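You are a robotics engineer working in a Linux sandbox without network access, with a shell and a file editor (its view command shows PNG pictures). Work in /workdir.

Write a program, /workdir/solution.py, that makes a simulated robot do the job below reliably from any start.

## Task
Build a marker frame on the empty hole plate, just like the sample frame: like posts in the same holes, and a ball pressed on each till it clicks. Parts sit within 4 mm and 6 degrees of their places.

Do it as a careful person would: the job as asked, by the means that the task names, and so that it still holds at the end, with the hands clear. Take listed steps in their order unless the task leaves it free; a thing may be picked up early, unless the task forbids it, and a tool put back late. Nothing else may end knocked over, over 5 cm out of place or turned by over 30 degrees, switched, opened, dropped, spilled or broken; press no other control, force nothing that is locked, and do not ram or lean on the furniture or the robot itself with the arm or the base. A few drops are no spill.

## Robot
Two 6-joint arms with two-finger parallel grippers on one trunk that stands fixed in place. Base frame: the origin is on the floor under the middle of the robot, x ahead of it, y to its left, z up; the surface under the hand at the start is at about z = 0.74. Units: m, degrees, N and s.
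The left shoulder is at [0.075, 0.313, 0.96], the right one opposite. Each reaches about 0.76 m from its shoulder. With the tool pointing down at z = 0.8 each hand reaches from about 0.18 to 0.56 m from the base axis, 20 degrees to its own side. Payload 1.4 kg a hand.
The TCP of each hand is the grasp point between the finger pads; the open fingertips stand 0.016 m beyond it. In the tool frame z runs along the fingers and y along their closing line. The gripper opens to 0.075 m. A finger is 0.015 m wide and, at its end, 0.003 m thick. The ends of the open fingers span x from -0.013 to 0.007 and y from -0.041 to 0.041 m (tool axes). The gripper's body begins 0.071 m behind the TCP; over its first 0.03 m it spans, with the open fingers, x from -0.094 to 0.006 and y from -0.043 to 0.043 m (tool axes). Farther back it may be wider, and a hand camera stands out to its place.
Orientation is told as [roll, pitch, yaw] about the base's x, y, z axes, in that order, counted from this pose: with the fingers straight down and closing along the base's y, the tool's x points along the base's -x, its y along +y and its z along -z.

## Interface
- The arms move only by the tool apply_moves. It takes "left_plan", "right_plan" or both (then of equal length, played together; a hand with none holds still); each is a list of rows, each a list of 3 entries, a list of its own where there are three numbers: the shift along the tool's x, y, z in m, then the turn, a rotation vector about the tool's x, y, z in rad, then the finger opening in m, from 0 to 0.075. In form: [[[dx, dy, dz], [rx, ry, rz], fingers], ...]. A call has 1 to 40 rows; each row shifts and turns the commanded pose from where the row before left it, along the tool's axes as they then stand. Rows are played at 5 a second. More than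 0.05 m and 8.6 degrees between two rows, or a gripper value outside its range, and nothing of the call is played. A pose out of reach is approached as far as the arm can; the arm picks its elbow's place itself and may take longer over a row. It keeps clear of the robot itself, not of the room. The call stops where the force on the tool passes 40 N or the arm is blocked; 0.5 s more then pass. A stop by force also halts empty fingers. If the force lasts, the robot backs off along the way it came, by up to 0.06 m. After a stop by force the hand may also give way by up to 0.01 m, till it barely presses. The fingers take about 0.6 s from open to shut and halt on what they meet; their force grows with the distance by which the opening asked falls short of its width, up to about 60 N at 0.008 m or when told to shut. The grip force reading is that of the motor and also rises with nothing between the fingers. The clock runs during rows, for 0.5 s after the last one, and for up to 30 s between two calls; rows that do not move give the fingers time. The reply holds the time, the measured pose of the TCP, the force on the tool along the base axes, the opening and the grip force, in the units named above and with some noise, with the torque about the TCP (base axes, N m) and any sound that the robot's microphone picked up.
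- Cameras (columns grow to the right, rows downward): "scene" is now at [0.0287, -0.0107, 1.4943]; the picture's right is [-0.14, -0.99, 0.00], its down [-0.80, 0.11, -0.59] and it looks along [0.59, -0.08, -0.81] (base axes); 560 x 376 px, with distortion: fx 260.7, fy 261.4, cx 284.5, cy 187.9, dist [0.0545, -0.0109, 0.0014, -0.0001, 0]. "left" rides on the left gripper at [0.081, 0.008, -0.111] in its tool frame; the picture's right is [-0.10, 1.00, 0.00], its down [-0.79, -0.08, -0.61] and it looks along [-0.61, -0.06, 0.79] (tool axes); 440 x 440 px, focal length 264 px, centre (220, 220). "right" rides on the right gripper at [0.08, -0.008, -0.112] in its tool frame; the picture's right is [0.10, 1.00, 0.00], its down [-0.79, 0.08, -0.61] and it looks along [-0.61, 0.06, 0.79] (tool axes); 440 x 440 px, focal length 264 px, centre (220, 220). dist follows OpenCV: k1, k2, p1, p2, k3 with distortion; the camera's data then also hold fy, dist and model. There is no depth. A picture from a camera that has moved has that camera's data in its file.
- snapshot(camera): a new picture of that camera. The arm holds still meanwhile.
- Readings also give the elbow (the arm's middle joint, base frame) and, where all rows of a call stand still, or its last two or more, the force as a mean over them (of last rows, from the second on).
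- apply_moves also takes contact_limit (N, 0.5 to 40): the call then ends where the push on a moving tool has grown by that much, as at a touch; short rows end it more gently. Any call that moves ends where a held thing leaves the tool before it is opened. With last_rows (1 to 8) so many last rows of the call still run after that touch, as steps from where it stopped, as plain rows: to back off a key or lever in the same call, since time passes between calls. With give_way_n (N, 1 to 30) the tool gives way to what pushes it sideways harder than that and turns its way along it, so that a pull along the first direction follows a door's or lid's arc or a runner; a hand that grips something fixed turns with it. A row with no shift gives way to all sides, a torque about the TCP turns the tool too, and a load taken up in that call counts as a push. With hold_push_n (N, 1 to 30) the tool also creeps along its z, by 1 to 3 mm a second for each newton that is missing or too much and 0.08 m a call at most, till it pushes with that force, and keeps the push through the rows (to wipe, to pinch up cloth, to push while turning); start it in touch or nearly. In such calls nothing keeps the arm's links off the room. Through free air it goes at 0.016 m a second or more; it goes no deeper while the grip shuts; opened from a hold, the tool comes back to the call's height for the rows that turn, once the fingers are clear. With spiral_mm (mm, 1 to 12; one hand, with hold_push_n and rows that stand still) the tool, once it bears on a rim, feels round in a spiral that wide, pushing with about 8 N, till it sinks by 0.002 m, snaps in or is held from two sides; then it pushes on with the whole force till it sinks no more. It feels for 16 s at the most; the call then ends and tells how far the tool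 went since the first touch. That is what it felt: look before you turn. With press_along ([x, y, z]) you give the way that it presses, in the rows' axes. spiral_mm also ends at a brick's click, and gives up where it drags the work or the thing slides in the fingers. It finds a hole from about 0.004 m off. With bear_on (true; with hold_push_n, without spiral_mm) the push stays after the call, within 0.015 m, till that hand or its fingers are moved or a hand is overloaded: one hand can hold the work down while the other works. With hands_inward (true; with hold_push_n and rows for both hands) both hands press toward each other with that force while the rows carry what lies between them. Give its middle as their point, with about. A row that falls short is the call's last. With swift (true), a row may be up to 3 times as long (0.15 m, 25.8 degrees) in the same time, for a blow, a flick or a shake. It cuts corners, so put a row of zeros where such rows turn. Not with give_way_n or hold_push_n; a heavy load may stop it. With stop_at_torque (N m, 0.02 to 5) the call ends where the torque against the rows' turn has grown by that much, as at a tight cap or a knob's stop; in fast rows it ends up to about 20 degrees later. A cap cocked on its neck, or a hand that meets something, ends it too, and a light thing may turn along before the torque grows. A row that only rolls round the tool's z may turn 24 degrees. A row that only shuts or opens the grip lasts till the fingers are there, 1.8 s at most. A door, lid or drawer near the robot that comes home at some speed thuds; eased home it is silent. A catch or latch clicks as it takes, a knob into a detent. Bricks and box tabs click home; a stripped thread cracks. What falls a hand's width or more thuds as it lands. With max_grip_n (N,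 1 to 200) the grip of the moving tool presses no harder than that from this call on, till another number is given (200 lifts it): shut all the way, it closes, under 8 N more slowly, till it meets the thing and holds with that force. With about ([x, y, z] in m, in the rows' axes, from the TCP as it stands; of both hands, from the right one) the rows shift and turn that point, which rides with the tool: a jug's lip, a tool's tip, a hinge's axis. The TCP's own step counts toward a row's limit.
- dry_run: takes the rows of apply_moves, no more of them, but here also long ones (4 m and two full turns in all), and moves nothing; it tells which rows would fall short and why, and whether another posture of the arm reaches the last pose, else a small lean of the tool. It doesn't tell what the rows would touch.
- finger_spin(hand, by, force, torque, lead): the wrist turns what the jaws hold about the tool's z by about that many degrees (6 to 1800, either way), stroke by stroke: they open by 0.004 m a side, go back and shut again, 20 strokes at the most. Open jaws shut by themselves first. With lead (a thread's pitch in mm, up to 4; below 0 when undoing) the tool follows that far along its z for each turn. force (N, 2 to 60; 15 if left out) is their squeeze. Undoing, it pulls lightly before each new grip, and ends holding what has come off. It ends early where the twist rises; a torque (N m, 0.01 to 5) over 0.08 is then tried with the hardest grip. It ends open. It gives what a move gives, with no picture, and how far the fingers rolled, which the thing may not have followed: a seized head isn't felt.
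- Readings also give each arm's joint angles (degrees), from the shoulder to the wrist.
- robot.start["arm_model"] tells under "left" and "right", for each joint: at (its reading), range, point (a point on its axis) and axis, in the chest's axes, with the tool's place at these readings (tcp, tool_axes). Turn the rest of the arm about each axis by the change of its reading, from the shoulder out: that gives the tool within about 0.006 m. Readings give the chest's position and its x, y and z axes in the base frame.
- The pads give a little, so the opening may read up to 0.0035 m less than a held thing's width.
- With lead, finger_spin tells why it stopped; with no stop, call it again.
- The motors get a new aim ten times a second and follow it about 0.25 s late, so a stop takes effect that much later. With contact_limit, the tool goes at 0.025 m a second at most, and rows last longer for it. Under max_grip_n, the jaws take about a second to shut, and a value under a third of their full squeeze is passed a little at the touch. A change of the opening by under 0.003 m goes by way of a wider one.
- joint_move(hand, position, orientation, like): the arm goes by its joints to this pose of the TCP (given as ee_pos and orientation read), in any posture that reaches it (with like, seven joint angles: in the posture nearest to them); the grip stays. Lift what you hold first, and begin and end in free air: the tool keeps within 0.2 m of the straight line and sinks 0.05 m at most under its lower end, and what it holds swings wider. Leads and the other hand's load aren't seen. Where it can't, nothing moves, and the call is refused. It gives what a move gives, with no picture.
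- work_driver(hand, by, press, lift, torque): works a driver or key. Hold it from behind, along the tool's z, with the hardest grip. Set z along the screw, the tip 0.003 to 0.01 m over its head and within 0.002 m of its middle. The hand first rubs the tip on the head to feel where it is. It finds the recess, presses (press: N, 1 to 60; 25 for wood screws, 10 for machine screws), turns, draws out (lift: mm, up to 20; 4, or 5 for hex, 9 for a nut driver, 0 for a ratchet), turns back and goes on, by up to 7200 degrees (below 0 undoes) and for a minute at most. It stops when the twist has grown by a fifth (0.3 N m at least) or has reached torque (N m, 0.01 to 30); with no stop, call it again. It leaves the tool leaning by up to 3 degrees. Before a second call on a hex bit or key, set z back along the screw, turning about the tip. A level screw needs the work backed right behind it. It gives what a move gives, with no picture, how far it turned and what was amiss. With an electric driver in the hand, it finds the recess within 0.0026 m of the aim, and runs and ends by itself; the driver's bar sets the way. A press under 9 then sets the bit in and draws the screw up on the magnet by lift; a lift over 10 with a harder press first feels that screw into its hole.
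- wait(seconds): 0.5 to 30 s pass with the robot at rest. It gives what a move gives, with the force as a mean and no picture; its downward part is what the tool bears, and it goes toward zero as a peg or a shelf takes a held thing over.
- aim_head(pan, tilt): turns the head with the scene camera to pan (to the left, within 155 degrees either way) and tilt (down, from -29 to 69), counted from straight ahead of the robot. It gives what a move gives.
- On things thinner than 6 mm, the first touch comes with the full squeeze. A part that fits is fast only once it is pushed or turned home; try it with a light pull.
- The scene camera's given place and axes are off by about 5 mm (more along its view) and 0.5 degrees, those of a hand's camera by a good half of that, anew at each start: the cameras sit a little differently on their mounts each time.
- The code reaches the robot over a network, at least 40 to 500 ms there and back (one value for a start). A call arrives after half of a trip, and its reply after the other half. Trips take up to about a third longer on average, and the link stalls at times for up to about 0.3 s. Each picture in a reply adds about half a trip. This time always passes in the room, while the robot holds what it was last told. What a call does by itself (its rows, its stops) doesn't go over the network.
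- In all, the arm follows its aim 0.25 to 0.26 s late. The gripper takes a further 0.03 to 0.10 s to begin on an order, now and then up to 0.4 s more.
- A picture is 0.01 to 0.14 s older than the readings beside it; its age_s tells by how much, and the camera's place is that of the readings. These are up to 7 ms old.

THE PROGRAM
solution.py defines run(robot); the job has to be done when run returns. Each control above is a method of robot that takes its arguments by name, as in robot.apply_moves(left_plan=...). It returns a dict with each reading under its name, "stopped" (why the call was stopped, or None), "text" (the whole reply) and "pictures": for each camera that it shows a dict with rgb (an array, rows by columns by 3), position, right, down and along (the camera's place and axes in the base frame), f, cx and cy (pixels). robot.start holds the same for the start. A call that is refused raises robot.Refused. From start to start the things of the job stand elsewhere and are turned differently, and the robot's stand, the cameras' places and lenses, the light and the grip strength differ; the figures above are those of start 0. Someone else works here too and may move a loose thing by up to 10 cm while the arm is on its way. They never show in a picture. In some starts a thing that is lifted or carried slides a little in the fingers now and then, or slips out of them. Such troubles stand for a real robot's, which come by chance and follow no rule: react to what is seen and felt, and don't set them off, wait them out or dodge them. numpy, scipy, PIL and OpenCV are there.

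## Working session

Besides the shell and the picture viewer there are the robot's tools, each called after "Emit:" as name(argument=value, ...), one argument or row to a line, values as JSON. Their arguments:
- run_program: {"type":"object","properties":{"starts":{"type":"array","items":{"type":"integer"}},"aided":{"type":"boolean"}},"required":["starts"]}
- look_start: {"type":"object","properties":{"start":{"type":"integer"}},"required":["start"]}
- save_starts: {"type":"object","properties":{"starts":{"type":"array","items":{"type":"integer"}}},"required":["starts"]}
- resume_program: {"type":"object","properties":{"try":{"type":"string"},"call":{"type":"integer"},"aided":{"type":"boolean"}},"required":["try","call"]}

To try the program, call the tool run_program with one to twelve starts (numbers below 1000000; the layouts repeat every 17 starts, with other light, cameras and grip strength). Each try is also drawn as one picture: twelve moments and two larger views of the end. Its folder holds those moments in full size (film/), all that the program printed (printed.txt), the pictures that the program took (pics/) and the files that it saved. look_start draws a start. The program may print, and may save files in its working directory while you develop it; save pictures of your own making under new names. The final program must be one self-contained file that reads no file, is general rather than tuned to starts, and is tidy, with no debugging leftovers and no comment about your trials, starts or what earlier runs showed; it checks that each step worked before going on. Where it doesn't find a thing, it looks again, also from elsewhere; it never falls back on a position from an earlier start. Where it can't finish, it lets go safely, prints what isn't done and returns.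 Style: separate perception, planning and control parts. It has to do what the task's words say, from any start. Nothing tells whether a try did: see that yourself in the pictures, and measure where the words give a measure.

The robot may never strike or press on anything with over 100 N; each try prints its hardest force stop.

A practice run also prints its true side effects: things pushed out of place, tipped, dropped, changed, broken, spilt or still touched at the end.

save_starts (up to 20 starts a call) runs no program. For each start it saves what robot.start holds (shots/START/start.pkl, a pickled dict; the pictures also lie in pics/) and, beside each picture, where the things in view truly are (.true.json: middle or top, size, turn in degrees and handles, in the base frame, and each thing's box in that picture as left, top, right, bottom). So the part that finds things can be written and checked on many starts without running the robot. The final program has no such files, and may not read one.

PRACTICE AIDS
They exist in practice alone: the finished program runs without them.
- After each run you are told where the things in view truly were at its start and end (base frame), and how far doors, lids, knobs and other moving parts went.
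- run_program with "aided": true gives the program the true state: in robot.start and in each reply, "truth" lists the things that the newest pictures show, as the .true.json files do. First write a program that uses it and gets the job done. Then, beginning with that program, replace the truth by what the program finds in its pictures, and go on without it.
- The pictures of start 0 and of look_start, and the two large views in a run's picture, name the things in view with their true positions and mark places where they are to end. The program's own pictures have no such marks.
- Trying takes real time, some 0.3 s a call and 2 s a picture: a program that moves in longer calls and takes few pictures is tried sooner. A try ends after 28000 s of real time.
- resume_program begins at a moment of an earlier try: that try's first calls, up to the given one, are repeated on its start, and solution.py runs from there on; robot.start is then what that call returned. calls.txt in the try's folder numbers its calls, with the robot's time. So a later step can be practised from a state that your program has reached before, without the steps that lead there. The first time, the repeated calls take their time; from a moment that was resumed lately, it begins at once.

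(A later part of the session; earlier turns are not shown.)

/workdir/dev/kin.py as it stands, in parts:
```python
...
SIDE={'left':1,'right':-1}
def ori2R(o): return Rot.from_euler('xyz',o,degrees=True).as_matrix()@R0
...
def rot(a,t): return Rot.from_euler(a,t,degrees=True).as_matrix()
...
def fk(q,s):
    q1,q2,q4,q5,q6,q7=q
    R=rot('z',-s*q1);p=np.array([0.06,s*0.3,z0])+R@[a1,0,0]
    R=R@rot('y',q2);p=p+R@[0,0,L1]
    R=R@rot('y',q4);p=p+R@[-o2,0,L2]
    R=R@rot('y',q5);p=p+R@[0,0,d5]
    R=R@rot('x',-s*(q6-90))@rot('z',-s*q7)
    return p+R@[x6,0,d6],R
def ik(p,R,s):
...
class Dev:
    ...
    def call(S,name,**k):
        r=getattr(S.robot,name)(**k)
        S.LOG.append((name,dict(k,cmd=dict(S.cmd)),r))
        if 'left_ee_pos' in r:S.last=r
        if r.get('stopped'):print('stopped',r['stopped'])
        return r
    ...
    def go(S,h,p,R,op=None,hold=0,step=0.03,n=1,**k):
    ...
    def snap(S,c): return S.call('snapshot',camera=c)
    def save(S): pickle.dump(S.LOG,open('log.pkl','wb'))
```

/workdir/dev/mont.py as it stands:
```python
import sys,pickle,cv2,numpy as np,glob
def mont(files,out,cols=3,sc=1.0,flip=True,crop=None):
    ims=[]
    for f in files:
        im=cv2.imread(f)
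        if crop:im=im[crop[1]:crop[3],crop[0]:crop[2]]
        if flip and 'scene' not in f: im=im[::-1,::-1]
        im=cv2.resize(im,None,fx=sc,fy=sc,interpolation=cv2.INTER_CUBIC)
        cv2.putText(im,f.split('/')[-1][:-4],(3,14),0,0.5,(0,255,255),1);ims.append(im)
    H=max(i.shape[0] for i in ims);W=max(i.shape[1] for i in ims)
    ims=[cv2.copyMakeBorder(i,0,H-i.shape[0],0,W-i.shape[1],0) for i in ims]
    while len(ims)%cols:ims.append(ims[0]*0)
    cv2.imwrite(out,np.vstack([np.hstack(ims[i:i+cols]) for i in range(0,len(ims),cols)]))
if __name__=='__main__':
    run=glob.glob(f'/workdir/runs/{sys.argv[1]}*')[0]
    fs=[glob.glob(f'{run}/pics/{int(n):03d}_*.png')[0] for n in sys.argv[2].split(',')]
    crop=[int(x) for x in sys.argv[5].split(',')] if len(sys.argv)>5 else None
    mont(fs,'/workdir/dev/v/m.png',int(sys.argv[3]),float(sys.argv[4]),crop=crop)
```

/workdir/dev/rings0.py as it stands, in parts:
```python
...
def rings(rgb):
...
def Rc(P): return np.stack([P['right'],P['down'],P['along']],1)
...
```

```bash
cd /workdir; cat > dev/pnp0.py <<'E'
import sys; sys.path.insert(0,'/workdir/dev')
from rings0 import *
from scipy.ndimage import map_coordinates
GRID=np.array([[(i-1.5)*0.05,(j-1)*0.05,0] for j in range(3) for i in range(4)])
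def proj(X,R,t,f,c=219.5):
    Y=(X-t)@R; return Y[...,:2]/Y[...,2:]*f+c
def track(P,R,t,rr=0.0073,widths=(0.004,0.0025,0.002),c=219.5):
    g=P['rgb'].astype(np.float32).mean(2);f=P['f']
    a=np.arange(24)*np.pi/12;U=np.stack([np.cos(a),np.sin(a),0*a],1)
    for w in widths:
        s=np.linspace(-w,w,25)
        X=GRID[:,None,None]+U[None,:,None]*(rr+s)[None,None,:,None]
        uv=proj(X,R,t,f,c);v=map_coordinates(g,[uv[...,1],uv[...,0]],order=3,cval=np.nan)
        lo=np.maximum(v[...,:3].mean(-1),v[...,-3:].mean(-1));hi=v.max(-1)
        ok=(hi-lo>30)
        wt=np.clip(v-(lo+0.3*(hi-lo))[...,None],0,None);sm=(wt*s).sum(-1)/(wt.sum(-1)+1e-9)
        Xo=GRID[:,None]+U[None]*(rr+sm)[...,None]
        tan=np.cross([0,0,1],U)[None]*1e-4
        o=proj(Xo,R,t,f,c);tn=proj(Xo+tan,R,t,f,c)-o;n=np.stack([tn[...,1],-tn[...,0]],-1);n/=np.linalg.norm(n,axis=-1,keepdims=True)
        G=np.broadcast_to(GRID[:,None],Xo.shape)[ok];UU=np.broadcast_to(U[None],Xo.shape)[ok]
        def res(x): return ((proj(G+UU*(rr+x[6]*1e-3),Rot.from_rotvec(x[:3]*1e-2).as_matrix()@R,t+x[3:6]*1e-3,f,c)-o[ok])*n[ok]).sum(-1)
        r=least_squares(res,np.zeros(7),loss='soft_l1',f_scale=0.2)
        R=Rot.from_rotvec(r.x[:3]*1e-2).as_matrix()@R;t=t+r.x[3:6]*1e-3
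    return R,t,ok.sum(),np.median(abs(r.fun)),rr+r.x[6]*1e-3
def locate(P,Rp,tp):
    R=Rp.T@Rc(P);t=Rp.T@(P['position']-tp)
    r=rings(P['rgb'])
    d=np.c_[(r[:,:2]-219.5)/P['f'],np.ones(len(r))]@R.T;X=t+d*(-t[2]/d[:,2])[:,None]
    D=np.linalg.norm(X[:,None]-GRID[None],axis=2);m=D.min(1)<0.022
    G=GRID[D.argmin(1)][m];uv=r[m,:2]
    x=least_squares(lambda x:(proj(G,Rot.from_rotvec(x[:3]).as_matrix()@R,t+x[3:],P['f'])-uv).ravel(),np.zeros(6),loss='soft_l1').x
    return track(P,Rot.from_rotvec(x[:3]).as_matrix()@R,t+x[3:])
if __name__=='__main__':
    L=pickle.load(open('runs/004_start0/log.pkl','rb'))
    Rp=rot('z',-36);tp=np.array([0.501,0.048,0.76])+Rp@[0.007,0.007,0]
    last=None;i=0
    for n,k,r in L:
        if 'left_ee_pos' in r:last=r
        if n=='snapshot' and 'left' in r['pictures']:
            i+=1;P=r['pictures']['left']
            if i<4 or i>33:continue
            R,t,N,e,rr=locate(P,Rp,tp)
            Rt=Rp@R;tt=Rp@t+tp
            dR=Rt@Rc(P).T
            p,Rr=np.array(last['left_ee_pos']),ori2R(last['left_orientation'])
            pt=tt+dR@(p-P['position'])
            print(i,N,'%.2f %.2f'%(e,rr*1000),(pt-p)*1000,np.degrees(Rot.from_matrix(dR).as_rotvec()),ik(pt,dR@Rr,1)-ik(p,Rr,1))
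E
python3 dev/pnp0.py
```

```text
4 286 0.04 7.26 [11.8   3.    1.16] [ 2.66 -0.26 -0.41] [-0.12  3.24 -5.63  3.37  2.12 -1.38]
5 257 0.03 7.28 [11.97  3.63  1.39] [ 2.74 -0.16 -0.49] [-0.19  2.81 -5.32  3.61  2.11 -1.49]
6 257 0.03 7.28 [12.01  3.12  1.32] [ 2.7 -0.2 -0.5] [-0.14  2.83 -5.33  3.56  2.11 -1.45]
7 239 0.03 7.28 [12.18  3.38  1.21] [ 2.72 -0.21 -0.52] [-0.17  2.84 -5.32  3.54  2.11 -1.51]
8 227 0.03 7.28 [12.28  3.38  1.31] [ 2.67 -0.19 -0.52] [-0.2   2.85 -5.37  3.57  2.05 -1.52]
9 263 0.03 7.27 [12.33  3.41  1.27] [ 2.67 -0.19 -0.52] [-0.2   2.85 -5.37  3.57  2.05 -1.52]
10 286 0.03 7.27 [12.1   3.45  0.21] [ 2.77 -0.25 -0.52] [-0.2   2.93 -5.21  3.41  2.14 -1.52]
11 273 0.04 7.27 [10.65  0.62  0.31] [ 2.72 -0.22 -0.85] [ 0.2   2.94 -5.26  3.41  2.13 -1.44]
12 258 0.03 7.27 [10.72  0.67  0.69] [ 2.68 -0.13 -0.88] [ 0.21  2.96 -5.39  3.5   2.08 -1.46]
13 260 0.03 7.28 [12.14  3.46  0.48] [ 2.72 -0.18 -0.53] [-0.18  2.97 -5.35  3.45  2.11 -1.51]
14 254 0.03 7.27 [12.47  3.6   1.37] [ 2.71 -0.24 -0.53] [-0.2   2.89 -5.45  3.58  2.14 -1.51]
15 255 0.03 7.27 [12.02  3.27  0.16] [ 2.72 -0.16 -0.53] [-0.15  3.01 -5.37  3.46  2.13 -1.45]
16 260 0.03 7.27 [11.72  3.35 -0.59] [ 2.76 -0.03 -0.53] [-0.15  3.11 -5.38  3.5   2.09 -1.45]
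17 259 0.03 7.27 [11.97  3.37  0.19] [ 2.71 -0.14 -0.53] [-0.17  2.99 -5.35  3.48  2.09 -1.47]
18 249 0.03 7.27 [12.16  3.24  0.52] [ 2.7  -0.15 -0.58] [-0.16  2.97 -5.38  3.51  2.11 -1.48]
19 248 0.03 7.27 [11.93  3.48  0.29] [ 2.75 -0.14 -0.57] [-0.16  2.95 -5.31  3.49  2.14 -1.49]
20 270 0.03 7.28 [11.41  3.13  0.22] [ 2.77 -0.11 -0.51] [-0.1   3.   -5.39  3.56  2.13 -1.45]
21 272 0.03 7.27 [11.81  3.07  0.6 ] [ 2.71 -0.18 -0.49] [-0.12  2.99 -5.44  3.54  2.11 -1.45]
22 261 0.04 7.27 [12.47  3.    0.46] [ 2.64 -0.26 -0.69] [-0.15  3.05 -5.43  3.36  2.13 -1.48]
23 261 0.04 7.27 [11.64  3.37  0.38] [ 2.7  -0.08 -0.64] [-0.16  3.01 -5.4   3.56  2.06 -1.51]
24 269 0.03 7.28 [11.47  3.06  0.35] [ 2.71 -0.08 -0.52] [-0.13  2.97 -5.41  3.62  1.99 -1.55]
25 270 0.03 7.28 [12.24  2.27  0.46] [ 2.64 -0.3  -0.55] [-0.07  3.01 -5.44  3.37  2.08 -1.47]
26 264 0.03 7.28 [11.1   1.56  0.82] [ 2.47  0.01 -0.69] [-0.04  2.99 -5.43  3.5   1.78 -1.45]
27 267 0.04 7.28 [11.88  3.2   0.51] [ 2.78 -0.21 -0.48] [-0.12  2.97 -5.37  3.47  2.18 -1.45]
28 287 0.03 7.28 [12.    3.3  -0.05] [ 2.76 -0.29 -0.52] [-0.13  2.97 -5.39  3.55  2.19 -1.5 ]
29 285 0.04 7.28 [11.31  1.9   0.05] [ 2.4  -0.04 -0.69] [-0.1   3.01 -5.4   3.51  1.73 -1.48]
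30 279 0.03 7.27 [11.93  2.64  0.23] [ 2.52 -0.11 -0.76] [-0.17  3.03 -5.5   3.56  1.82 -1.66]
31 280 0.03 7.28 [11.42  2.17  0.24] [ 2.46 -0.06 -0.55] [-0.11  2.98 -5.4   3.53  1.84 -1.37]
32 273 0.03 7.27 [11.15  1.34  0.54] [ 2.47 -0.08 -0.63] [ 0.    3.   -5.45  3.56  1.88 -1.35]
33 284 0.03 7.27 [11.26  1.56  0.37] [ 2.59 -0.14 -0.96] [ 0.02  3.   -5.44  3.55  1.89 -1.69]
```

```bash
cd /workdir; cat >> dev/kin.py <<'E'
def jac(q,s):
    p,R=fk(q,s);J=np.zeros((6,6))
    for j in range(6):
        d=np.zeros(6);d[j]=np.degrees(1e-5);p2,R2=fk(q+d,s)
        J[:3,j]=(p2-p)/1e-5;J[3:,j]=Rot.from_matrix(R2@R.T).as_rotvec()/1e-5
    return J
E
cat > dev/stiff.py <<'E'
import sys; sys.path.insert(0,'/workdir/dev')
from pnp0 import *
L=pickle.load(open('runs/004_start0/log.pkl','rb'))
E=[];T=[]
for n,k,r in L:
    if n=='apply_moves':
        q=ik(np.array(r['left_ee_pos']),ori2R(r['left_orientation']),1);qc=ik(*k['cmd']['left'],1)
        E.append(np.radians(qc-q));T.append(jac(q,1).T@np.r_[r['left_force'],r['left_ft_torque']])
E=np.array(E);T=np.array(T)
for j in range(6):
    a=np.polyfit(E[:,j],T[:,j],1);print(j,a,np.std(T[:,j]-np.polyval(a,E[:,j])),np.degrees([E[:,j].min(),E[:,j].max()]))
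ps=[r['pictures']['left'] for n,k,r in L if n=='snapshot' and 'left' in r['pictures']]
Rp=rot('z',-36);tp=np.array([0.501,0.048,0.76])+Rp@[0.007,0.007,0]
P=ps[3];R,t,*_=locate(P,Rp,tp)
def rect(P,R,t,z=0):
    xs,ys=np.meshgrid(np.arange(-130,130,0.25)*1e-3,-np.arange(-100,100,0.25)*1e-3)
    uv=proj(np.stack([xs,ys,0*xs+z],-1),R,t,P['f']).astype(np.float32)
    return cv2.remap(P['rgb'][:,:,::-1],uv[...,0],uv[...,1],cv2.INTER_CUBIC)
a=rect(P,R,t);P=ps[4];R,t,*_=locate(P,Rp,tp);b=rect(P,R,t)
b[:,520:]=a[:,520:]
for x in range(-120,130,10):cv2.line(b,(520+4*x,0),(520+4*x,15 if x%50 else 40),(0,255,255))
for y in range(-90,100,10):cv2.line(b,(0,400+4*y),(15 if y%50 else 40,400+4*y),(0,255,255))
cv2.imwrite('dev/v/m.png',b)
g=b[:,:,1].astype(float)
print(np.argmax(abs(np.diff(g[300:310,:150].mean(0)[45:]))) /4+(45.5/4)-130, np.argmax(abs(np.diff(g[300:310,880:].mean(0))))/4+880.5/4-130)
print(100-np.argmax(abs(np.diff(g[45:150,600:610].mean(1))))/4-45.5/4, 100-np.argmax(abs(np.diff(g[700:790,600:610].mean(1))))/4-700.5/4)
E
python3 dev/stiff.py
```

```text
0 [-15.08   0.01] 0.18388011577271537 [-0.55  0.57]
1 [0.48 0.07] 0.3625959954431332 [-2.49  1.75]
2 [-28.58   0.11] 0.3577879715935496 [-1.47  1.25]
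3 [0.49 0.04] 0.32254315085288704 [-2.09  1.5 ]
4 [-1.37  0.02] 0.0725098905427235 [-1.16  1.24]
5 [-1.82 -0.01] 0.02612244342567115 [-0.98  1.22]
-110.375 95.625
72.375 -80.375
```

View /workdir/dev/v/m.png

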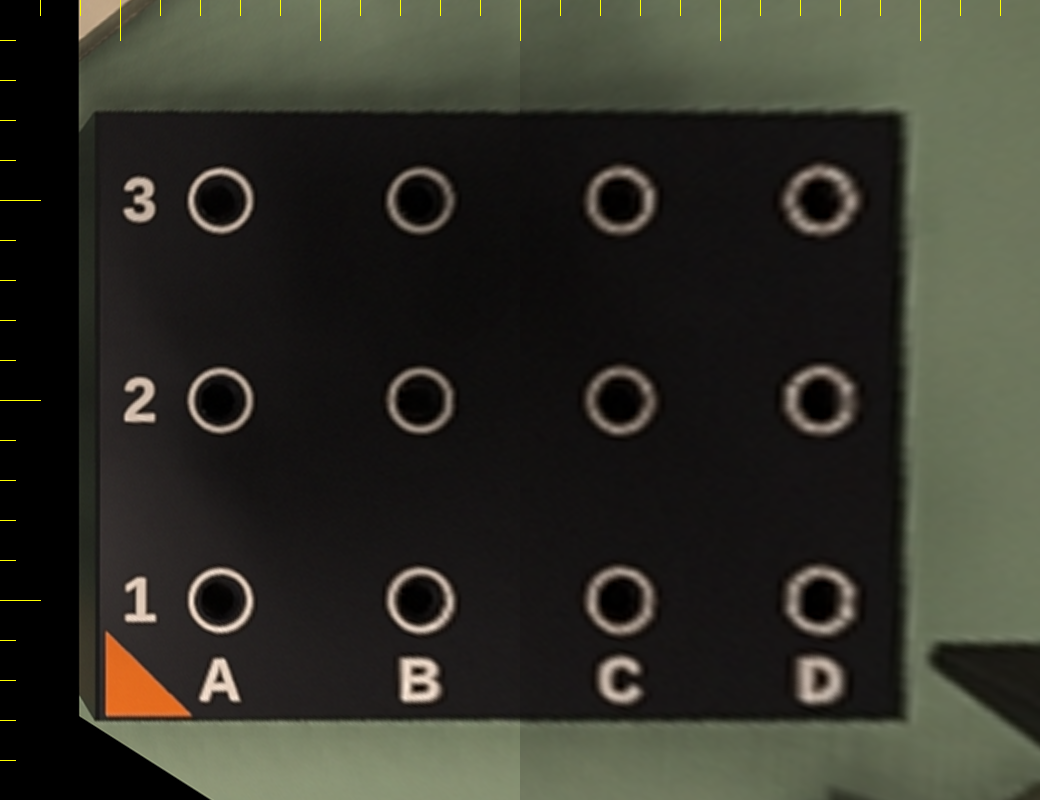

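```bash
cd /workdir; cat > solution.py <<'E'
import sys; sys.path.insert(0,'/workdir/dev')
from kin import *
np.set_printoptions(precision=2,suppress=True,linewidth=150)
LO=np.array([-140,-80,30,-82,10,-112]);HI=np.array([160,110,165,82,170,112])
def run(robot):
    D=Dev(robot);rng=np.random.default_rng(int(robot.start['left_ee_pos'][0]*1e4))
    for h,s in SIDE.items(): D.go(h,[0.27,0.42*s,0.96],[0,0,20*s])
    r=D.snap('scene')
    c=np.array([t for t in r['truth'] if t['name']=='hole plate'][0]['centre'])
    for h,s in SIDE.items():
        az=np.degrees(np.arctan2(c[1]-0.3*s,c[0]-0.06))
        k=0
        while k<26:
            R=ori2R([rng.uniform(-8,8),-rng.uniform(-15,35),az+rng.uniform(-70,70)])
            look=R@[-0.75,0,0.45];look/=np.linalg.norm(look);look=R@np.array([-0.45,0,0.89])
            d=rng.uniform(0.17,0.30)
            cam=c+[*rng.uniform(-.03,.03,2),0.01]-look*d
            p=cam-R@[0.08,0,-0.111]
            q=ik(p,R,s)
            if p[2]<0.875 or cam[2]<0.89 or q is None or (q<LO).any() or (q>HI).any() or p[1]*s<-0.15:continue
            p0,Ra=D.cmd[h]
            D.go(h,p,R,hold=2);D.snap(h);k+=1
        D.go(h,D.cmd[h][0]+[0,0,0.05],D.cmd[h][1])
        D.go(h,[0.27,0.42*s,0.96],[0,0,20*s])
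    D.call('aim_head',pan=0,tilt=40)
    D.go('left',[0.33,0.05,1.12],[0,0,-90],hold=2,op=0.075);D.snap('scene')
    D.go('left',[0.30,0.0,1.25],[0,-80,-90],hold=2,op=0.075);D.snap('scene')
    D.go('left',[0.30,0.0,1.25],[-60,0,0],hold=2,op=0.075);D.snap('scene')
    D.go('left',[0.30,0.0,1.25],[-90,0,0],hold=2,op=0.075);D.snap('scene')
    D.save()
E
```

```text
(no output)
```

Emit:
run_program(
  starts=[0,2,8,13],
  aided=true,
)

```text
start 0: the program ran to its end; ended at 160 s after 120 calls; force stops 0; side effects: none; picture: runs/005_start0/film.png
truly, at the start (base frame, m): hole plate middle [0.501, 0.048, 0.75], turned -36.0 degrees; short post middle [0.348, 0.238, 0.765], turned -143.0 degrees; short post middle [0.47, 0.349, 0.765], turned -22.0 degrees; medium post middle [0.473, 0.251, 0.779], turned -87.0 degrees; medium post middle [0.521, 0.295, 0.779], turned -87.0 degrees; long post middle [0.525, 0.211, 0.788], turned -87.0 degrees; long post middle [0.523, 0.253, 0.788], turned -87.0 degrees; marker ball middle [0.408, -0.104, 0.756], turned 20.0 degrees; marker ball middle [0.518, -0.107, 0.756], turned -175.0 degrees; marker ball middle [0.636, -0.2, 0.756], turned 129.0 degrees; marker ball middle [0.409, -0.27, 0.756], turned -151.0 degrees; marker ball middle [0.532, -0.297, 0.756], turned -126.0 degrees; marker ball middle [0.431, -0.174, 0.756], turned -30.0 degrees; post holder middle [0.498, 0.252, 0.75], turned -87.0 degrees; ball holder middle [0.525, -0.19, 0.748], turned -90.0 degrees
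truly, at the end (base frame, m): hole plate middle [0.501, 0.048, 0.75], turned -36.0 degrees; short post middle [0.348, 0.238, 0.765], turned -143.0 degrees; short post middle [0.47, 0.349, 0.765], turned -22.0 degrees; medium post middle [0.473, 0.251, 0.779], turned -87.0 degrees; medium post middle [0.521, 0.295, 0.779], turned -87.0 degrees; long post middle [0.525, 0.211, 0.788], turned -87.0 degrees; long post middle [0.523, 0.253, 0.788], turned -87.0 degrees; marker ball middle [0.408, -0.104, 0.756], turned 20.0 degrees; marker ball middle [0.518, -0.107, 0.756], turned -175.0 degrees; marker ball middle [0.636, -0.2, 0.756], turned 129.0 degrees; marker ball middle [0.409, -0.27, 0.756], turned -151.0 degrees; marker ball middle [0.532, -0.297, 0.756], turned -126.0 degrees; marker ball middle [0.431, -0.174, 0.756], turned -30.0 degrees; ball holder middle [0.525, -0.19, 0.748], turned -90.0 degrees; post holder middle [0.498, 0.252, 0.75], turned -87.0 degrees

start 2: the program ran to its end; ended at 168 s after 120 calls; force stops 0; side effects: none; picture: runs/005_start2/film.png
truly, at the start (base frame, m): hole plate middle [0.395, 0.0, 0.75], turned 173.0 degrees; short post middle [0.57, 0.095, 0.765], turned -63.0 degrees; short post middle [0.389, 0.15, 0.765], turned -135.0 degrees; medium post middle [0.404, 0.254, 0.779], turned -65.0 degrees; medium post middle [0.432, 0.313, 0.779], turned -65.0 degrees; long post middle [0.467, 0.237, 0.788], turned -65.0 degrees; long post middle [0.449, 0.275, 0.788], turned -65.0 degrees; marker ball middle [0.618, -0.139, 0.756], turned -52.0 degrees; marker ball middle [0.446, -0.214, 0.756], turned 100.0 degrees; marker ball middle [0.509, -0.316, 0.756], turned 146.0 degrees; marker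 ball middle [0.49, 0.125, 0.756], turned -116.0 degrees; marker ball middle [0.627, 0.025, 0.756], turned 179.0 degrees; marker ball middle [0.574, -0.276, 0.756], turned 61.0 degrees; post holder middle [0.427, 0.264, 0.75], turned -65.0 degrees; ball holder middle [0.525, -0.19, 0.748], turned -90.0 degrees
truly, at the end (base frame, m): hole plate middle [0.395, 0.0, 0.75], turned 173.0 degrees; short post middle [0.57, 0.095, 0.765], turned -63.0 degrees; short post middle [0.389, 0.15, 0.765], turned -135.0 degrees; medium post middle [0.404, 0.254, 0.779], turned -65.0 degrees; medium post middle [0.432, 0.313, 0.779], turned -65.0 degrees; long post middle [0.467, 0.237, 0.788], turned -65.0 degrees; long post middle [0.449, 0.275, 0.788], turned -65.0 degrees; marker ball middle [0.618, -0.139, 0.756], turned -52.0 degrees; marker ball middle [0.446, -0.214, 0.756], turned 100.0 degrees; marker ball middle [0.509, -0.316, 0.756], turned 146.0 degrees; marker ball middle [0.49, 0.125, 0.756], turned -116.0 degrees; marker ball middle [0.627, 0.025, 0.756], turned 179.0 degrees; marker ball middle [0.574, -0.276, 0.756], turned 61.0 degrees; ball holder middle [0.525, -0.19, 0.748], turned -90.0 degrees; post holder middle [0.427, 0.264, 0.75], turned -65.0 degrees

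start 8: the program ran to its end; ended at 188 s after 120 calls; force stops 0; side effects: none; picture: runs/005_start8/film.png
truly, at the start (base frame, m): hole plate middle [0.546, -0.042, 0.75], turned -91.0 degrees; short post middle [0.44, 0.317, 0.765], turned -148.0 degrees; short post middle [0.402, 0.329, 0.765], turned 112.0 degrees; medium post middle [0.474, 0.198, 0.779], turned -122.0 degrees; medium post middle [0.539, 0.207, 0.779], turned -122.0 degrees; long post middle [0.494, 0.135, 0.788], turned -122.0 degrees; long post middle [0.517, 0.171, 0.788], turned -122.0 degrees; marker ball middle [0.419, -0.054, 0.756], turned -118.0 degrees; marker ball middle [0.435, -0.255, 0.756], turned -164.0 degrees; marker ball middle [0.626, -0.274, 0.756], turned 155.0 degrees; marker ball middle [0.564, -0.375, 0.756], turned -124.0 degrees; marker ball middle [0.447, -0.19, 0.756], turned -54.0 degrees; marker ball middle [0.521, -0.249, 0.768], turned -68.0 degrees; ball holder middle [0.535, -0.263, 0.748], turned -92.0 degrees; post holder middle [0.495, 0.184, 0.75], turned -122.0 degrees
truly, at the end (base frame, m): hole plate middle [0.546, -0.042, 0.75], turned -91.0 degrees; short post middle [0.44, 0.317, 0.765], turned -148.0 degrees; short post middle [0.402, 0.329, 0.765], turned 112.0 degrees; medium post middle [0.474, 0.198, 0.779], turned -122.0 degrees; medium post middle [0.539, 0.207, 0.779], turned -122.0 degrees; long post middle [0.494, 0.135, 0.788], turned -122.0 degrees; long post middle [0.517, 0.171, 0.788], turned -122.0 degrees; marker ball middle [0.419, -0.054, 0.756], turned -118.0 degrees; marker ball middle [0.435, -0.255, 0.756], turned -164.0 degrees; marker ball middle [0.626, -0.274, 0.756], turned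 155.0 degrees; marker ball middle [0.564, -0.375, 0.756], turned -124.0 degrees; marker ball middle [0.447, -0.19, 0.756], turned -54.0 degrees; marker ball middle [0.521, -0.249, 0.768], turned -68.0 degrees; ball holder middle [0.535, -0.263, 0.748], turned -92.0 degrees

start 13: the program ran to its end; ended at 195 s after 120 calls; force stops 0; side effects: none; picture: runs/005_start13/film.png
truly, at the start (base frame, m): hole plate middle [0.353, 0.034, 0.75], turned 65.0 degrees; short post middle [0.539, 0.029, 0.765], turned -29.0 degrees; short post middle [0.534, 0.266, 0.765], turned 140.0 degrees; medium post middle [0.411, 0.291, 0.779], turned -107.0 degrees; medium post middle [0.471, 0.317, 0.779], turned -107.0 degrees; long post middle [0.447, 0.236, 0.788], turned -107.0 degrees; long post middle [0.459, 0.276, 0.788], turned -107.0 degrees; marker ball middle [0.586, -0.276, 0.756], turned -117.0 degrees; marker ball middle [0.619, 0.125, 0.756], turned 119.0 degrees; marker ball middle [0.426, -0.156, 0.756], turned -12.0 degrees; marker ball middle [0.551, 0.115, 0.756], turned 166.0 degrees; marker ball middle [0.418, -0.22, 0.756], turned 65.0 degrees; marker ball middle [0.646, -0.054, 0.756], turned 1.0 degrees; post holder middle [0.435, 0.284, 0.75], turned -107.0 degrees; ball holder middle [0.525, -0.19, 0.748], turned -90.0 degrees
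truly, at the end (base frame, m): hole plate middle [0.353, 0.034, 0.75], turned 65.0 degrees; short post middle [0.539, 0.029, 0.765], turned -29.0 degrees; short post middle [0.534, 0.266, 0.765], turned 140.0 degrees; medium post middle [0.411, 0.291, 0.779], turned -107.0 degrees; medium post middle [0.471, 0.317, 0.779], turned -107.0 degrees; long post middle [0.447, 0.236, 0.788], turned -107.0 degrees; long post middle [0.459, 0.276, 0.788], turned -107.0 degrees; marker ball middle [0.586, -0.276, 0.756], turned -117.0 degrees; marker ball middle [0.619, 0.125, 0.756], turned 119.0 degrees; marker ball middle [0.426, -0.156, 0.756], turned -12.0 degrees; marker ball middle [0.551, 0.115, 0.756], turned 166.0 degrees; marker ball middle [0.418, -0.22, 0.756], turned 65.0 degrees; marker ball middle [0.646, -0.054, 0.756], turned 1.0 degrees; ball holder middle [0.525, -0.19, 0.748], turned -90.0 degrees; post holder middle [0.435, 0.284, 0.75], turned -107.0 degrees
```

```bash
cd /workdir; cat runs/005_start*/printed.txt | head; ls runs/005_start0/pics/*scene.png; python3 - <<'E'
import sys,glob;sys.path.insert(0,'dev')
from mont import *
mont(sorted(glob.glob('runs/005_start0/pics/*scene.png'))[-4:],'dev/v/m.png',2,1.5)
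E
```

```text
runs/005_start0/pics/000_scene.png
runs/005_start0/pics/003_scene.png
runs/005_start0/pics/135_scene.png
runs/005_start0/pics/137_scene.png
runs/005_start0/pics/139_scene.png
runs/005_start0/pics/141_scene.png
```

View /workdir/dev/v/m.png

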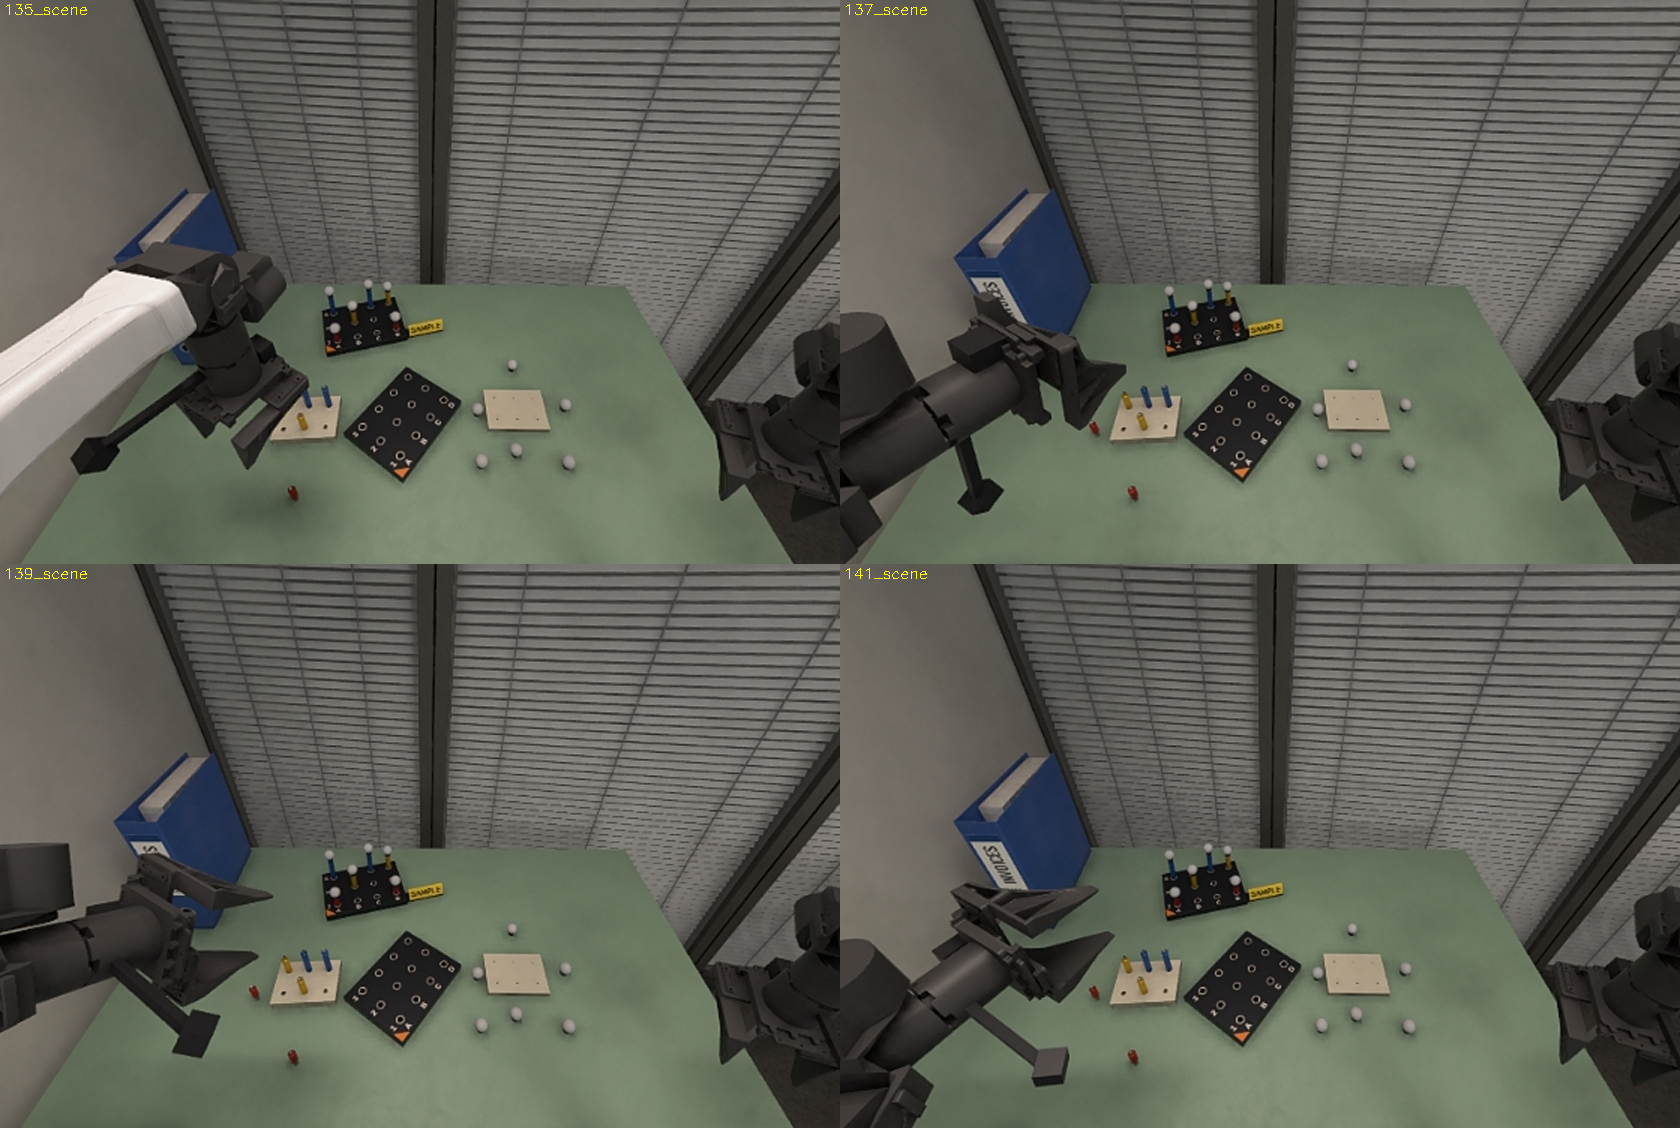

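```bash
cd /workdir; cat > dev/cal_extract.py <<'E'
import sys; sys.path.insert(0,'/workdir/dev')
from pnp0 import *
import glob,json
out={}
for run in sorted(glob.glob('runs/005_start*')):
    L=pickle.load(open(run+'/log.pkl','rb'))
    pl=[t for t in L[3][2]['truth'] if t['name']=='hole plate'][0]
    Rp=rot('z',pl['yaw']);tp=np.array(pl['centre'])+[0,0,0.01]+Rp@[0.005,0.004,0]
    rows=[];prevq={}
    for n,k,r in L:
        if 'left_ee_pos' in r:
            last=r;lastk=k
            if n=='apply_moves':
                h=[a for a in k if a.endswith('_plan')][0][:-5]
                e=np.array(r[h+'_ee_pos'])-k['cmd'][h][0]
                if np.linalg.norm(e)>0.03:print(run,'short',k['cmd'][h][0],e,r['text'][:0],[ (a,b) for a,b in r.items() if 'short' in a or 'reach' in a])
        if n=='snapshot' and k['camera']!='scene':
            h=k['camera'];P=r['pictures'][h];s=SIDE[h]
            try:R,t,N,e,rr=locate(P,Rp,tp)
            except Exception as ex: print('fail');continue
            p,Rr=np.array(last[h+'_ee_pos']),ori2R(last[h+'_orientation'])
            if N>120 and e<0.1:
                rows.append(dict(h=h,q=ik(p,Rr,s),qj=np.delete(last[h+'_joint angles'],2),qc=ik(*lastk['cmd'][h],s),R=R,t=t,N=N,camR=Rc(P),camp=P['position'],p=p,Rr=Rr))
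    out[run]=(Rp,tp,rows);print(run,len(rows))
pickle.dump(out,open('dev/cal.pkl','wb'))
E
python3 dev/cal_extract.py 2>&1 | cut -c1-220 | tail -30
```

```text
runs/005_start0 short [0.33 0.05 1.12] [-0.03  0.2  -0.09]  [('left hand out of reach, approached as far as the arm can', 'row 8 (row 8: joint 4 at its end (1 is at the shoulder); short by 0.017 m and 4.0 degrees)')]
runs/005_start0 short [0.3  0.   1.25] [ 0.03  0.2  -0.09]  []
runs/005_start0 short [0.3  0.   1.25] [ 0.03  0.2  -0.09]  []
runs/005_start0 short [0.3  0.   1.25] [ 0.03  0.2  -0.09]  []
runs/005_start0 44
runs/005_start13 short [0.33 0.05 1.12] [-0.03  0.19 -0.09]  [('left hand out of reach, approached as far as the arm can', 'row 8 (row 8: joint 4 at its end (1 is at the shoulder); short by 0.01 m and 2.0 degrees)')]
runs/005_start13 short [0.3  0.   1.25] [ 0.02  0.19 -0.09]  []
runs/005_start13 short [0.3  0.   1.25] [ 0.02  0.19 -0.09]  []
runs/005_start13 short [0.3  0.   1.25] [ 0.03  0.19 -0.08]  []
runs/005_start13 51
runs/005_start2 short [0.33 0.05 1.12] [-0.03  0.19 -0.09]  [('left hand out of reach, approached as far as the arm can', 'row 8 (row 8: joint 4 at its end (1 is at the shoulder); short by 0.009 m and 2.0 degrees)')]
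runs/005_start2 short [0.3  0.   1.25] [ 0.03  0.19 -0.09]  []
runs/005_start2 short [0.3  0.   1.25] [ 0.03  0.19 -0.09]  []
runs/005_start2 short [0.3  0.   1.25] [ 0.03  0.19 -0.08]  []
runs/005_start2 52
runs/005_start8 short [0.33 0.05 1.12] [-0.03  0.15 -0.09]  [('left hand out of reach, approached as far as the arm can', 'row 10 (row 10: joint 4 at its end (1 is at the shoulder); short by 0.016 m and 4.0 degrees)')]
runs/005_start8 short [0.3  0.   1.25] [ 0.02  0.15 -0.09]  []
runs/005_start8 short [0.3  0.   1.25] [ 0.02  0.15 -0.09]  []
runs/005_start8 short [0.3  0.   1.25] [ 0.02  0.15 -0.09]  []
runs/005_start8 46
```

```bash
cd /workdir; cat > dev/cal_fit.py <<'E'
import sys; sys.path.insert(0,'/workdir/dev')
from pnp0 import *
C=pickle.load(open('dev/cal.pkl','rb'))
def grav(q):
    a2=np.radians(q[1]);a4=a2+np.radians(q[2]-13.76);a5=np.radians(q[1]+q[2]+q[3]);b=np.radians(q[4]-90)
    return np.array([np.sin(a2),np.sin(a4),np.sin(a5)*np.cos(b),np.cos(a5)*np.sin(b)])
for run,(Rp,tp,rows) in C.items():
  for h,s in SIDE.items():
    rs=[r for r in rows if r['h']==h]
    Rm=Rot.from_matrix([r['Rr'].T@r['camR'] for r in rs]).mean().as_matrix();tm=np.mean([r['Rr'].T@(r['camp']-r['p']) for r in rs],0)
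    for r in rs:
        r['Rr']=r['camR']@Rm.T;r['q']=ik(r['p'],r['Rr'],s)
    def model(x,r):
        q=r['q'];g=grav(q);sg=np.sign(r['qc']-q)
        dq=x[:6].copy()
        dq[1]+=x[15]*g[0]+x[16]*g[1]+x[17]*g[2]
        dq[2]+=x[18]*g[1]+x[19]*g[2]
        dq[3]+=x[20]*g[2]
        dq[4]+=x[21]*g[3]
        dq-=sg*x[22:28]
        p,R=fk(q+dq,s)
        Rc_=R@Rot.from_rotvec(np.radians(x[9:12])).as_matrix()@Rm;tc=p+R@(tm+x[6:9]*1e-3)
        Rq=rot('z',x[14])@Rp;tq=tp+[x[12]*1e-3,x[13]*1e-3,0]
        Rt=Rq@r['R'];tt=Rq@r['t']+tq
        v=Rm.T@(-tm)
        return np.r_[((tt+Rt@v)-(tc+Rc_@v))*1000,np.degrees(Rot.from_matrix(Rt@Rc_.T).as_rotvec())*4]
    sig=np.r_[[3]*6,[3]*3,[.3]*3,.3,.3,.3,[2]*7,[.3]*6]
    f=least_squares(lambda x:np.r_[np.concatenate([model(x,r) for r in rs]),0.5*x/sig],np.zeros(28),loss='soft_l1')
    x=f.x;print(run[-7:],h,len(rs),'rms',f.fun[:-28].reshape(-1,6).std(0));print('   off',x[:6],'cam',x[6:12],'pl',x[12:15]);print('   flex',x[15:22],'bl',x[22:])
    E=np.array([r['qc']-r['q'] for r in rs]);print('   err+',[round(float(np.median(e[e>0])),2) for e in E.T],'err-',[round(float(np.median(e[e<0])),2) for e in E.T])
E
python3 dev/cal_fit.py
```

```text
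_start0 left 26 rms [0.35 0.59 0.51 0.25 0.33 0.35]
   off [ 0.63  0.21 -1.75  1.23  2.2  -0.95] cam [-7.49  1.81 -1.31 -0.02 -0.14 -0.03] pl [-1.56  0.39 -0.08]
   flex [-0.14  0.93 -0.17  0.51  1.53 -0.31 -0.63] bl [ 0.15  0.06 -0.07  0.01  0.15  0.15]
   err+ [0.44, 1.33, 0.85, 1.01, 1.11, 0.7] err- [-0.16, -2.11, -1.11, -1.32, -0.85, -0.84]
_start0 right 18 rms [0.81 0.75 0.95 0.68 0.61 0.2 ]
   off [ 0.8  -3.88  0.72 -3.95  0.24 -1.46] cam [ 4.34  0.51  5.1   0.09 -0.52 -0.03] pl [ 7.68  0.77 -0.13]
   flex [ 0.92  1.1  -0.08  1.75 -0.34  0.39  1.37] bl [0.18 0.04 0.04 0.02 0.11 0.14]
   err+ [0.38, 2.1, 0.82, 2.05, 1.02, 1.0] err- [-0.43, -1.89, -1.75, -1.42, -1.02, -0.88]
start13 left 26 rms [0.56 0.36 0.61 0.31 0.27 0.63]
   off [-0.33  0.83  1.15 -0.47  0.35  1.93] cam [-3.74 -2.79  1.99 -0.27  0.16  0.03] pl [-0.03  0.    0.13]
   flex [ 0.01 -1.37 -0.64 -0.04 -0.43  1.34  0.  ] bl [0.11 0.04 0.03 0.15 0.15 0.06]
   err+ [0.21, 1.3, 0.71, 1.25, 1.05, 0.87] err- [-0.37, -1.59, -1.24, -1.09, -1.34, -0.87]
start13 right 25 rms [0.55 0.75 0.6  0.37 0.32 0.38]
   off [ 0.    1.84 -0.47  2.44  2.35 -1.04] cam [-1.15 -3.43  1.8   0.14 -0.07  0.06] pl [-0.84 -0.85 -0.55]
   flex [-0.96  0.5  -2.5  -1.46  4.   -1.73 -0.35] bl [0.16 0.08 0.01 0.05 0.13 0.08]
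   err+ [0.27, 1.17, 0.75, 0.83, 1.16, 0.91] err- [-0.37, -1.76, -0.84, -0.83, -1.05, -0.95]
_start2 left 26 rms [0.43 0.69 1.14 0.48 0.38 0.59]
   off [ 0.02  0.06 -1.56  1.34  1.25 -0.25] cam [ 1.08 -0.65 -1.07 -0.14 -0.21  0.02] pl [-0.34  0.35 -0.19]
   flex [ 0.4   0.38 -0.95  0.89  1.53  0.91 -0.32] bl [ 0.11  0.06 -0.15  0.02  0.06  0.09]
   err+ [0.23, 1.73, 0.57, 1.43, 1.03, 1.19] err- [-0.33, -1.8, -1.82, -0.81, -0.78, -0.82]
_start2 right 26 rms [0.49 0.52 0.4  0.42 0.29 0.42]
   off [ 1.09 -1.86  0.26 -3.35  0.91  0.98] cam [ 1.84  2.77 -3.18  0.19 -0.19 -0.05] pl [0.79 0.49 0.31]
   flex [ 1.05 -0.34  1.99  2.73 -3.78  3.65  0.44] bl [0.13 0.04 0.05 0.1  0.13 0.04]
   err+ [0.25, 1.38, 0.9, 1.05, 0.78, 0.54] err- [-0.2, -1.66, -1.16, -1.52, -0.79, -0.92]
_start8 left 20 rms [10.51  0.62  0.5   0.53  0.38  0.38]
   off [ 1.6  -1.56  2.54 -2.66  3.34  3.83] cam [-1.76 -1.79  3.46 -0.21 -0.53  0.  ] pl [ 1.08 -0.39 -0.49]
   flex [ 0.98 -0.39 -1.56 -1.15  1.91  0.68  1.43] bl [0.11 0.06 0.03 0.   0.03 0.04]
   err+ [0.17, 1.3, 0.74, 0.87, 0.63, 0.67] err- [-0.22, -1.89, -0.79, -1.11, -0.85, -0.83]
_start8 right 26 rms [0.46 0.72 0.45 0.23 0.25 0.4 ]
   off [-0.09 -0.63 -0.07 -0.62 -0.55 -1.49] cam [-1.7   0.99  3.11  0.19 -0.04 -0.03] pl [2.43 0.32 0.13]
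   flex [ 0.79 -0.59  0.22  0.5  -0.83  1.47  0.71] bl [ 0.12  0.06 -0.    0.01  0.11  0.06]
   err+ [0.24, 1.47, 0.98, 1.41, 0.78, 0.64] err- [-0.33, -1.94, -1.26, -0.95, -0.86, -0.88]
```

```bash
cd /workdir; cat > dev/reach.py <<'E'
import sys; sys.path.insert(0,'/workdir/dev')
from kin import *
import json
def mint(p,s):
    az=np.degrees(np.arctan2(p[1]-0.3*s,p[0]-0.06))
    for th in range(0,75,2):
        ok=True
        for dz in (0,0.04):
            q=ik(np.array(p)+[0,0,dz],ori2R([0,-th,az]),s)
            ok&= q is not None and q[2]>40
        if ok:return th
    return 99
for i in range(17):
    t=json.load(open(f'shots/{i}/pics/000_scene.true.json'))['things']
    pl=t[0];Rp=rot('z',pl['yaw']);c=np.array(pl['centre'])+Rp@[0.005,0.004,0]
    s=f'{i:2d} holes '
    for (a,b),z in zip([(0,0),(3,0),(1,1),(3,2),(0,2),(2,2)],[.79,.79,.81,.81,.83,.83]):
        p=c+Rp@[(a-1.5)*.05,(b-1)*.05,0];p[2]=z;s+='%2d/%2d '%(mint(p,1),mint(p,-1))
    s+='| posts '
    for x in t:
        if x['name'].endswith('post'):p=x['centre'][:2]+[x['foot_top_z'][1]-0.015];s+='%2d/%2d '%(mint(p,1),mint(p,-1))
    s+='| balls '
    for x in t:
        if x['name'].endswith('ball'):p=x['centre'][:2]+[0.76];s+='%2d/%2d '%(mint(p,1),mint(p,-1))
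    print(s)
E
python3 dev/reach.py
python3 - <<'E'
import cv2,numpy as np
ims=[]
for n in (14,21):
    im=cv2.imread(f'/workdir/runs/004_start0/pics/{n:03d}_left.png')[160:440]
    im=np.clip(im.astype(float)*2.8,0,255).astype(np.uint8)
    im=cv2.resize(im,None,fx=3,fy=3,interpolation=cv2.INTER_CUBIC)[:600]
    for x in range(0,440,20):cv2.line(im,(3*x+1,0),(3*x+1,8),(0,0,255));cv2.putText(im,str(x),(3*x-10,20),0,0.35,(0,0,255))
    for y in range(180,360,20):cv2.line(im,(0,3*(y-160)+1),(8,3*(y-160)+1),(0,0,255));cv2.putText(im,str(y),(10,3*(y-160)+4),0,0.35,(0,0,255))
    ims.append(im)
cv2.imwrite('/workdir/dev/v/m.png',np.vstack(ims))
E
```

```text
 0 holes  0/10 28/20  8/24 32/42  0/34 22/40 | posts  0/34  0/99  0/56  0/99  4/56  2/66 | balls 16/ 0 34/ 6 99/28 48/ 0 99/ 0 32/ 0 
 1 holes 24/ 0 28/16 14/ 0  8/16  2/ 0  6/ 6 | posts  0/30 50/99  0/46  6/64 14/50 10/56 | balls 40/ 0 38/40 99/ 0 99/ 0 50/ 0 
 2 holes  6/16  0/ 0  2/ 0  0/ 0 20/ 2  2/ 0 | posts 20/42  0/22  0/46  0/64  0/52  0/58 | balls 62/26 42/ 0 99/ 0  0/32 38/44 99/12 
 3 holes 16/ 0 42/ 0 18/ 0 30/ 6  2/ 0 22/ 0 | posts 42/16 22/42  0/16  0/30  2/16  0/24 | balls 52/36 99/22 56/ 0 99/ 0 38/34 99/36 
 4 holes 66/62 46/99 46/54 24/56 42/38 30/50 | posts 12/99  4/99  0/50  0/72  0/54  0/62 | balls 28/ 0 99/14 10/ 8 50/ 0 70/ 0 
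 5 holes  0/36 14/16 12/40 34/38 20/58 30/44 | posts 38/68  0/99  0/72  0/99  0/62  0/99 | balls 42/ 0 99/22 68/ 0  0/14  4/ 0 72/28 
 6 holes  6/38 20/14 22/38 42/34 32/58 38/42 | posts 24/99  0/ 0  0/64  0/99 | balls  0/30 70/ 0 99/ 6  0/ 8 42/10 60/28 
 7 holes  8/28  0/ 2  4/12  0/ 0 22/18  6/ 0 | posts  0/50  0/64  2/58 16/99 14/52 16/64 | balls 20/ 6 36/ 8 54/20 99/22 99/26 10/ 0 
 8 holes 14/20 34/ 2 30/24 54/26 36/42 48/32 | posts  0/68  0/64  0/44  6/58  2/38  4/48 | balls  8/ 0 48/ 0 99/24 99/10 36/ 0 66/ 0 
 9 holes  0/ 0 20/28  0/18 12/44  0/22  2/36 | posts 30/99 42/99  0/64 10/99 14/66 12/99 | balls 64/ 0 34/ 0 99/ 8 64/10 44/46  6/ 0 
10 holes 22/24  6/46  8/22  0/30  6/ 8  0/22 | posts 10/99 16/99  0/64  0/99  0/52  0/64 | balls 34/ 0 60/30 52/ 0 36/36 28/ 0 99/30 
11 holes  0/40 20/20 18/44 40/42 24/64 34/50 | posts  0/99  2/ 0  0/52  0/99  0/58  0/64 | balls 44/28  0/32 28/14 24/ 0 62/32 30/ 0 
12 holes  6/26 26/ 6 24/30 46/28 30/46 40/34 | posts 38/99 56/38  0/40  0/52  0/32  0/42 | balls 99/ 0 20/ 0 99/28 38/ 0 99/ 0 40/ 0 
13 holes  0/ 0  0/18  0/ 0  0/14  0/ 0  0/ 2 | posts 20/28  2/99  0/54  0/99  0/48  0/60 | balls 99/14 28/60 28/ 0 14/42 38/ 0 54/40 
14 holes 20/16 44/ 2 38/22 66/26 42/38 56/30 | posts 60/99  0/ 0  2/46  8/64 20/52 14/58 | balls 10/ 0 99/ 0 99/28 34/ 0 64/ 0 
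15 holes 10/ 8 26/42  6/22 10/48  0/14  4/36 | posts  0/99  0/48  0/60  0/99  0/60  0/72 | balls 62/34 99/16 99/30 22/ 0 50/30 22/ 0 
16 holes  4/26 24/ 6 20/30 44/28 28/48 38/34 | posts 34/99  0/14  0/54  4/99  8/54  6/64 | balls 40/ 0 70/24 99/24 99/ 0 99/20 60/ 0 
```

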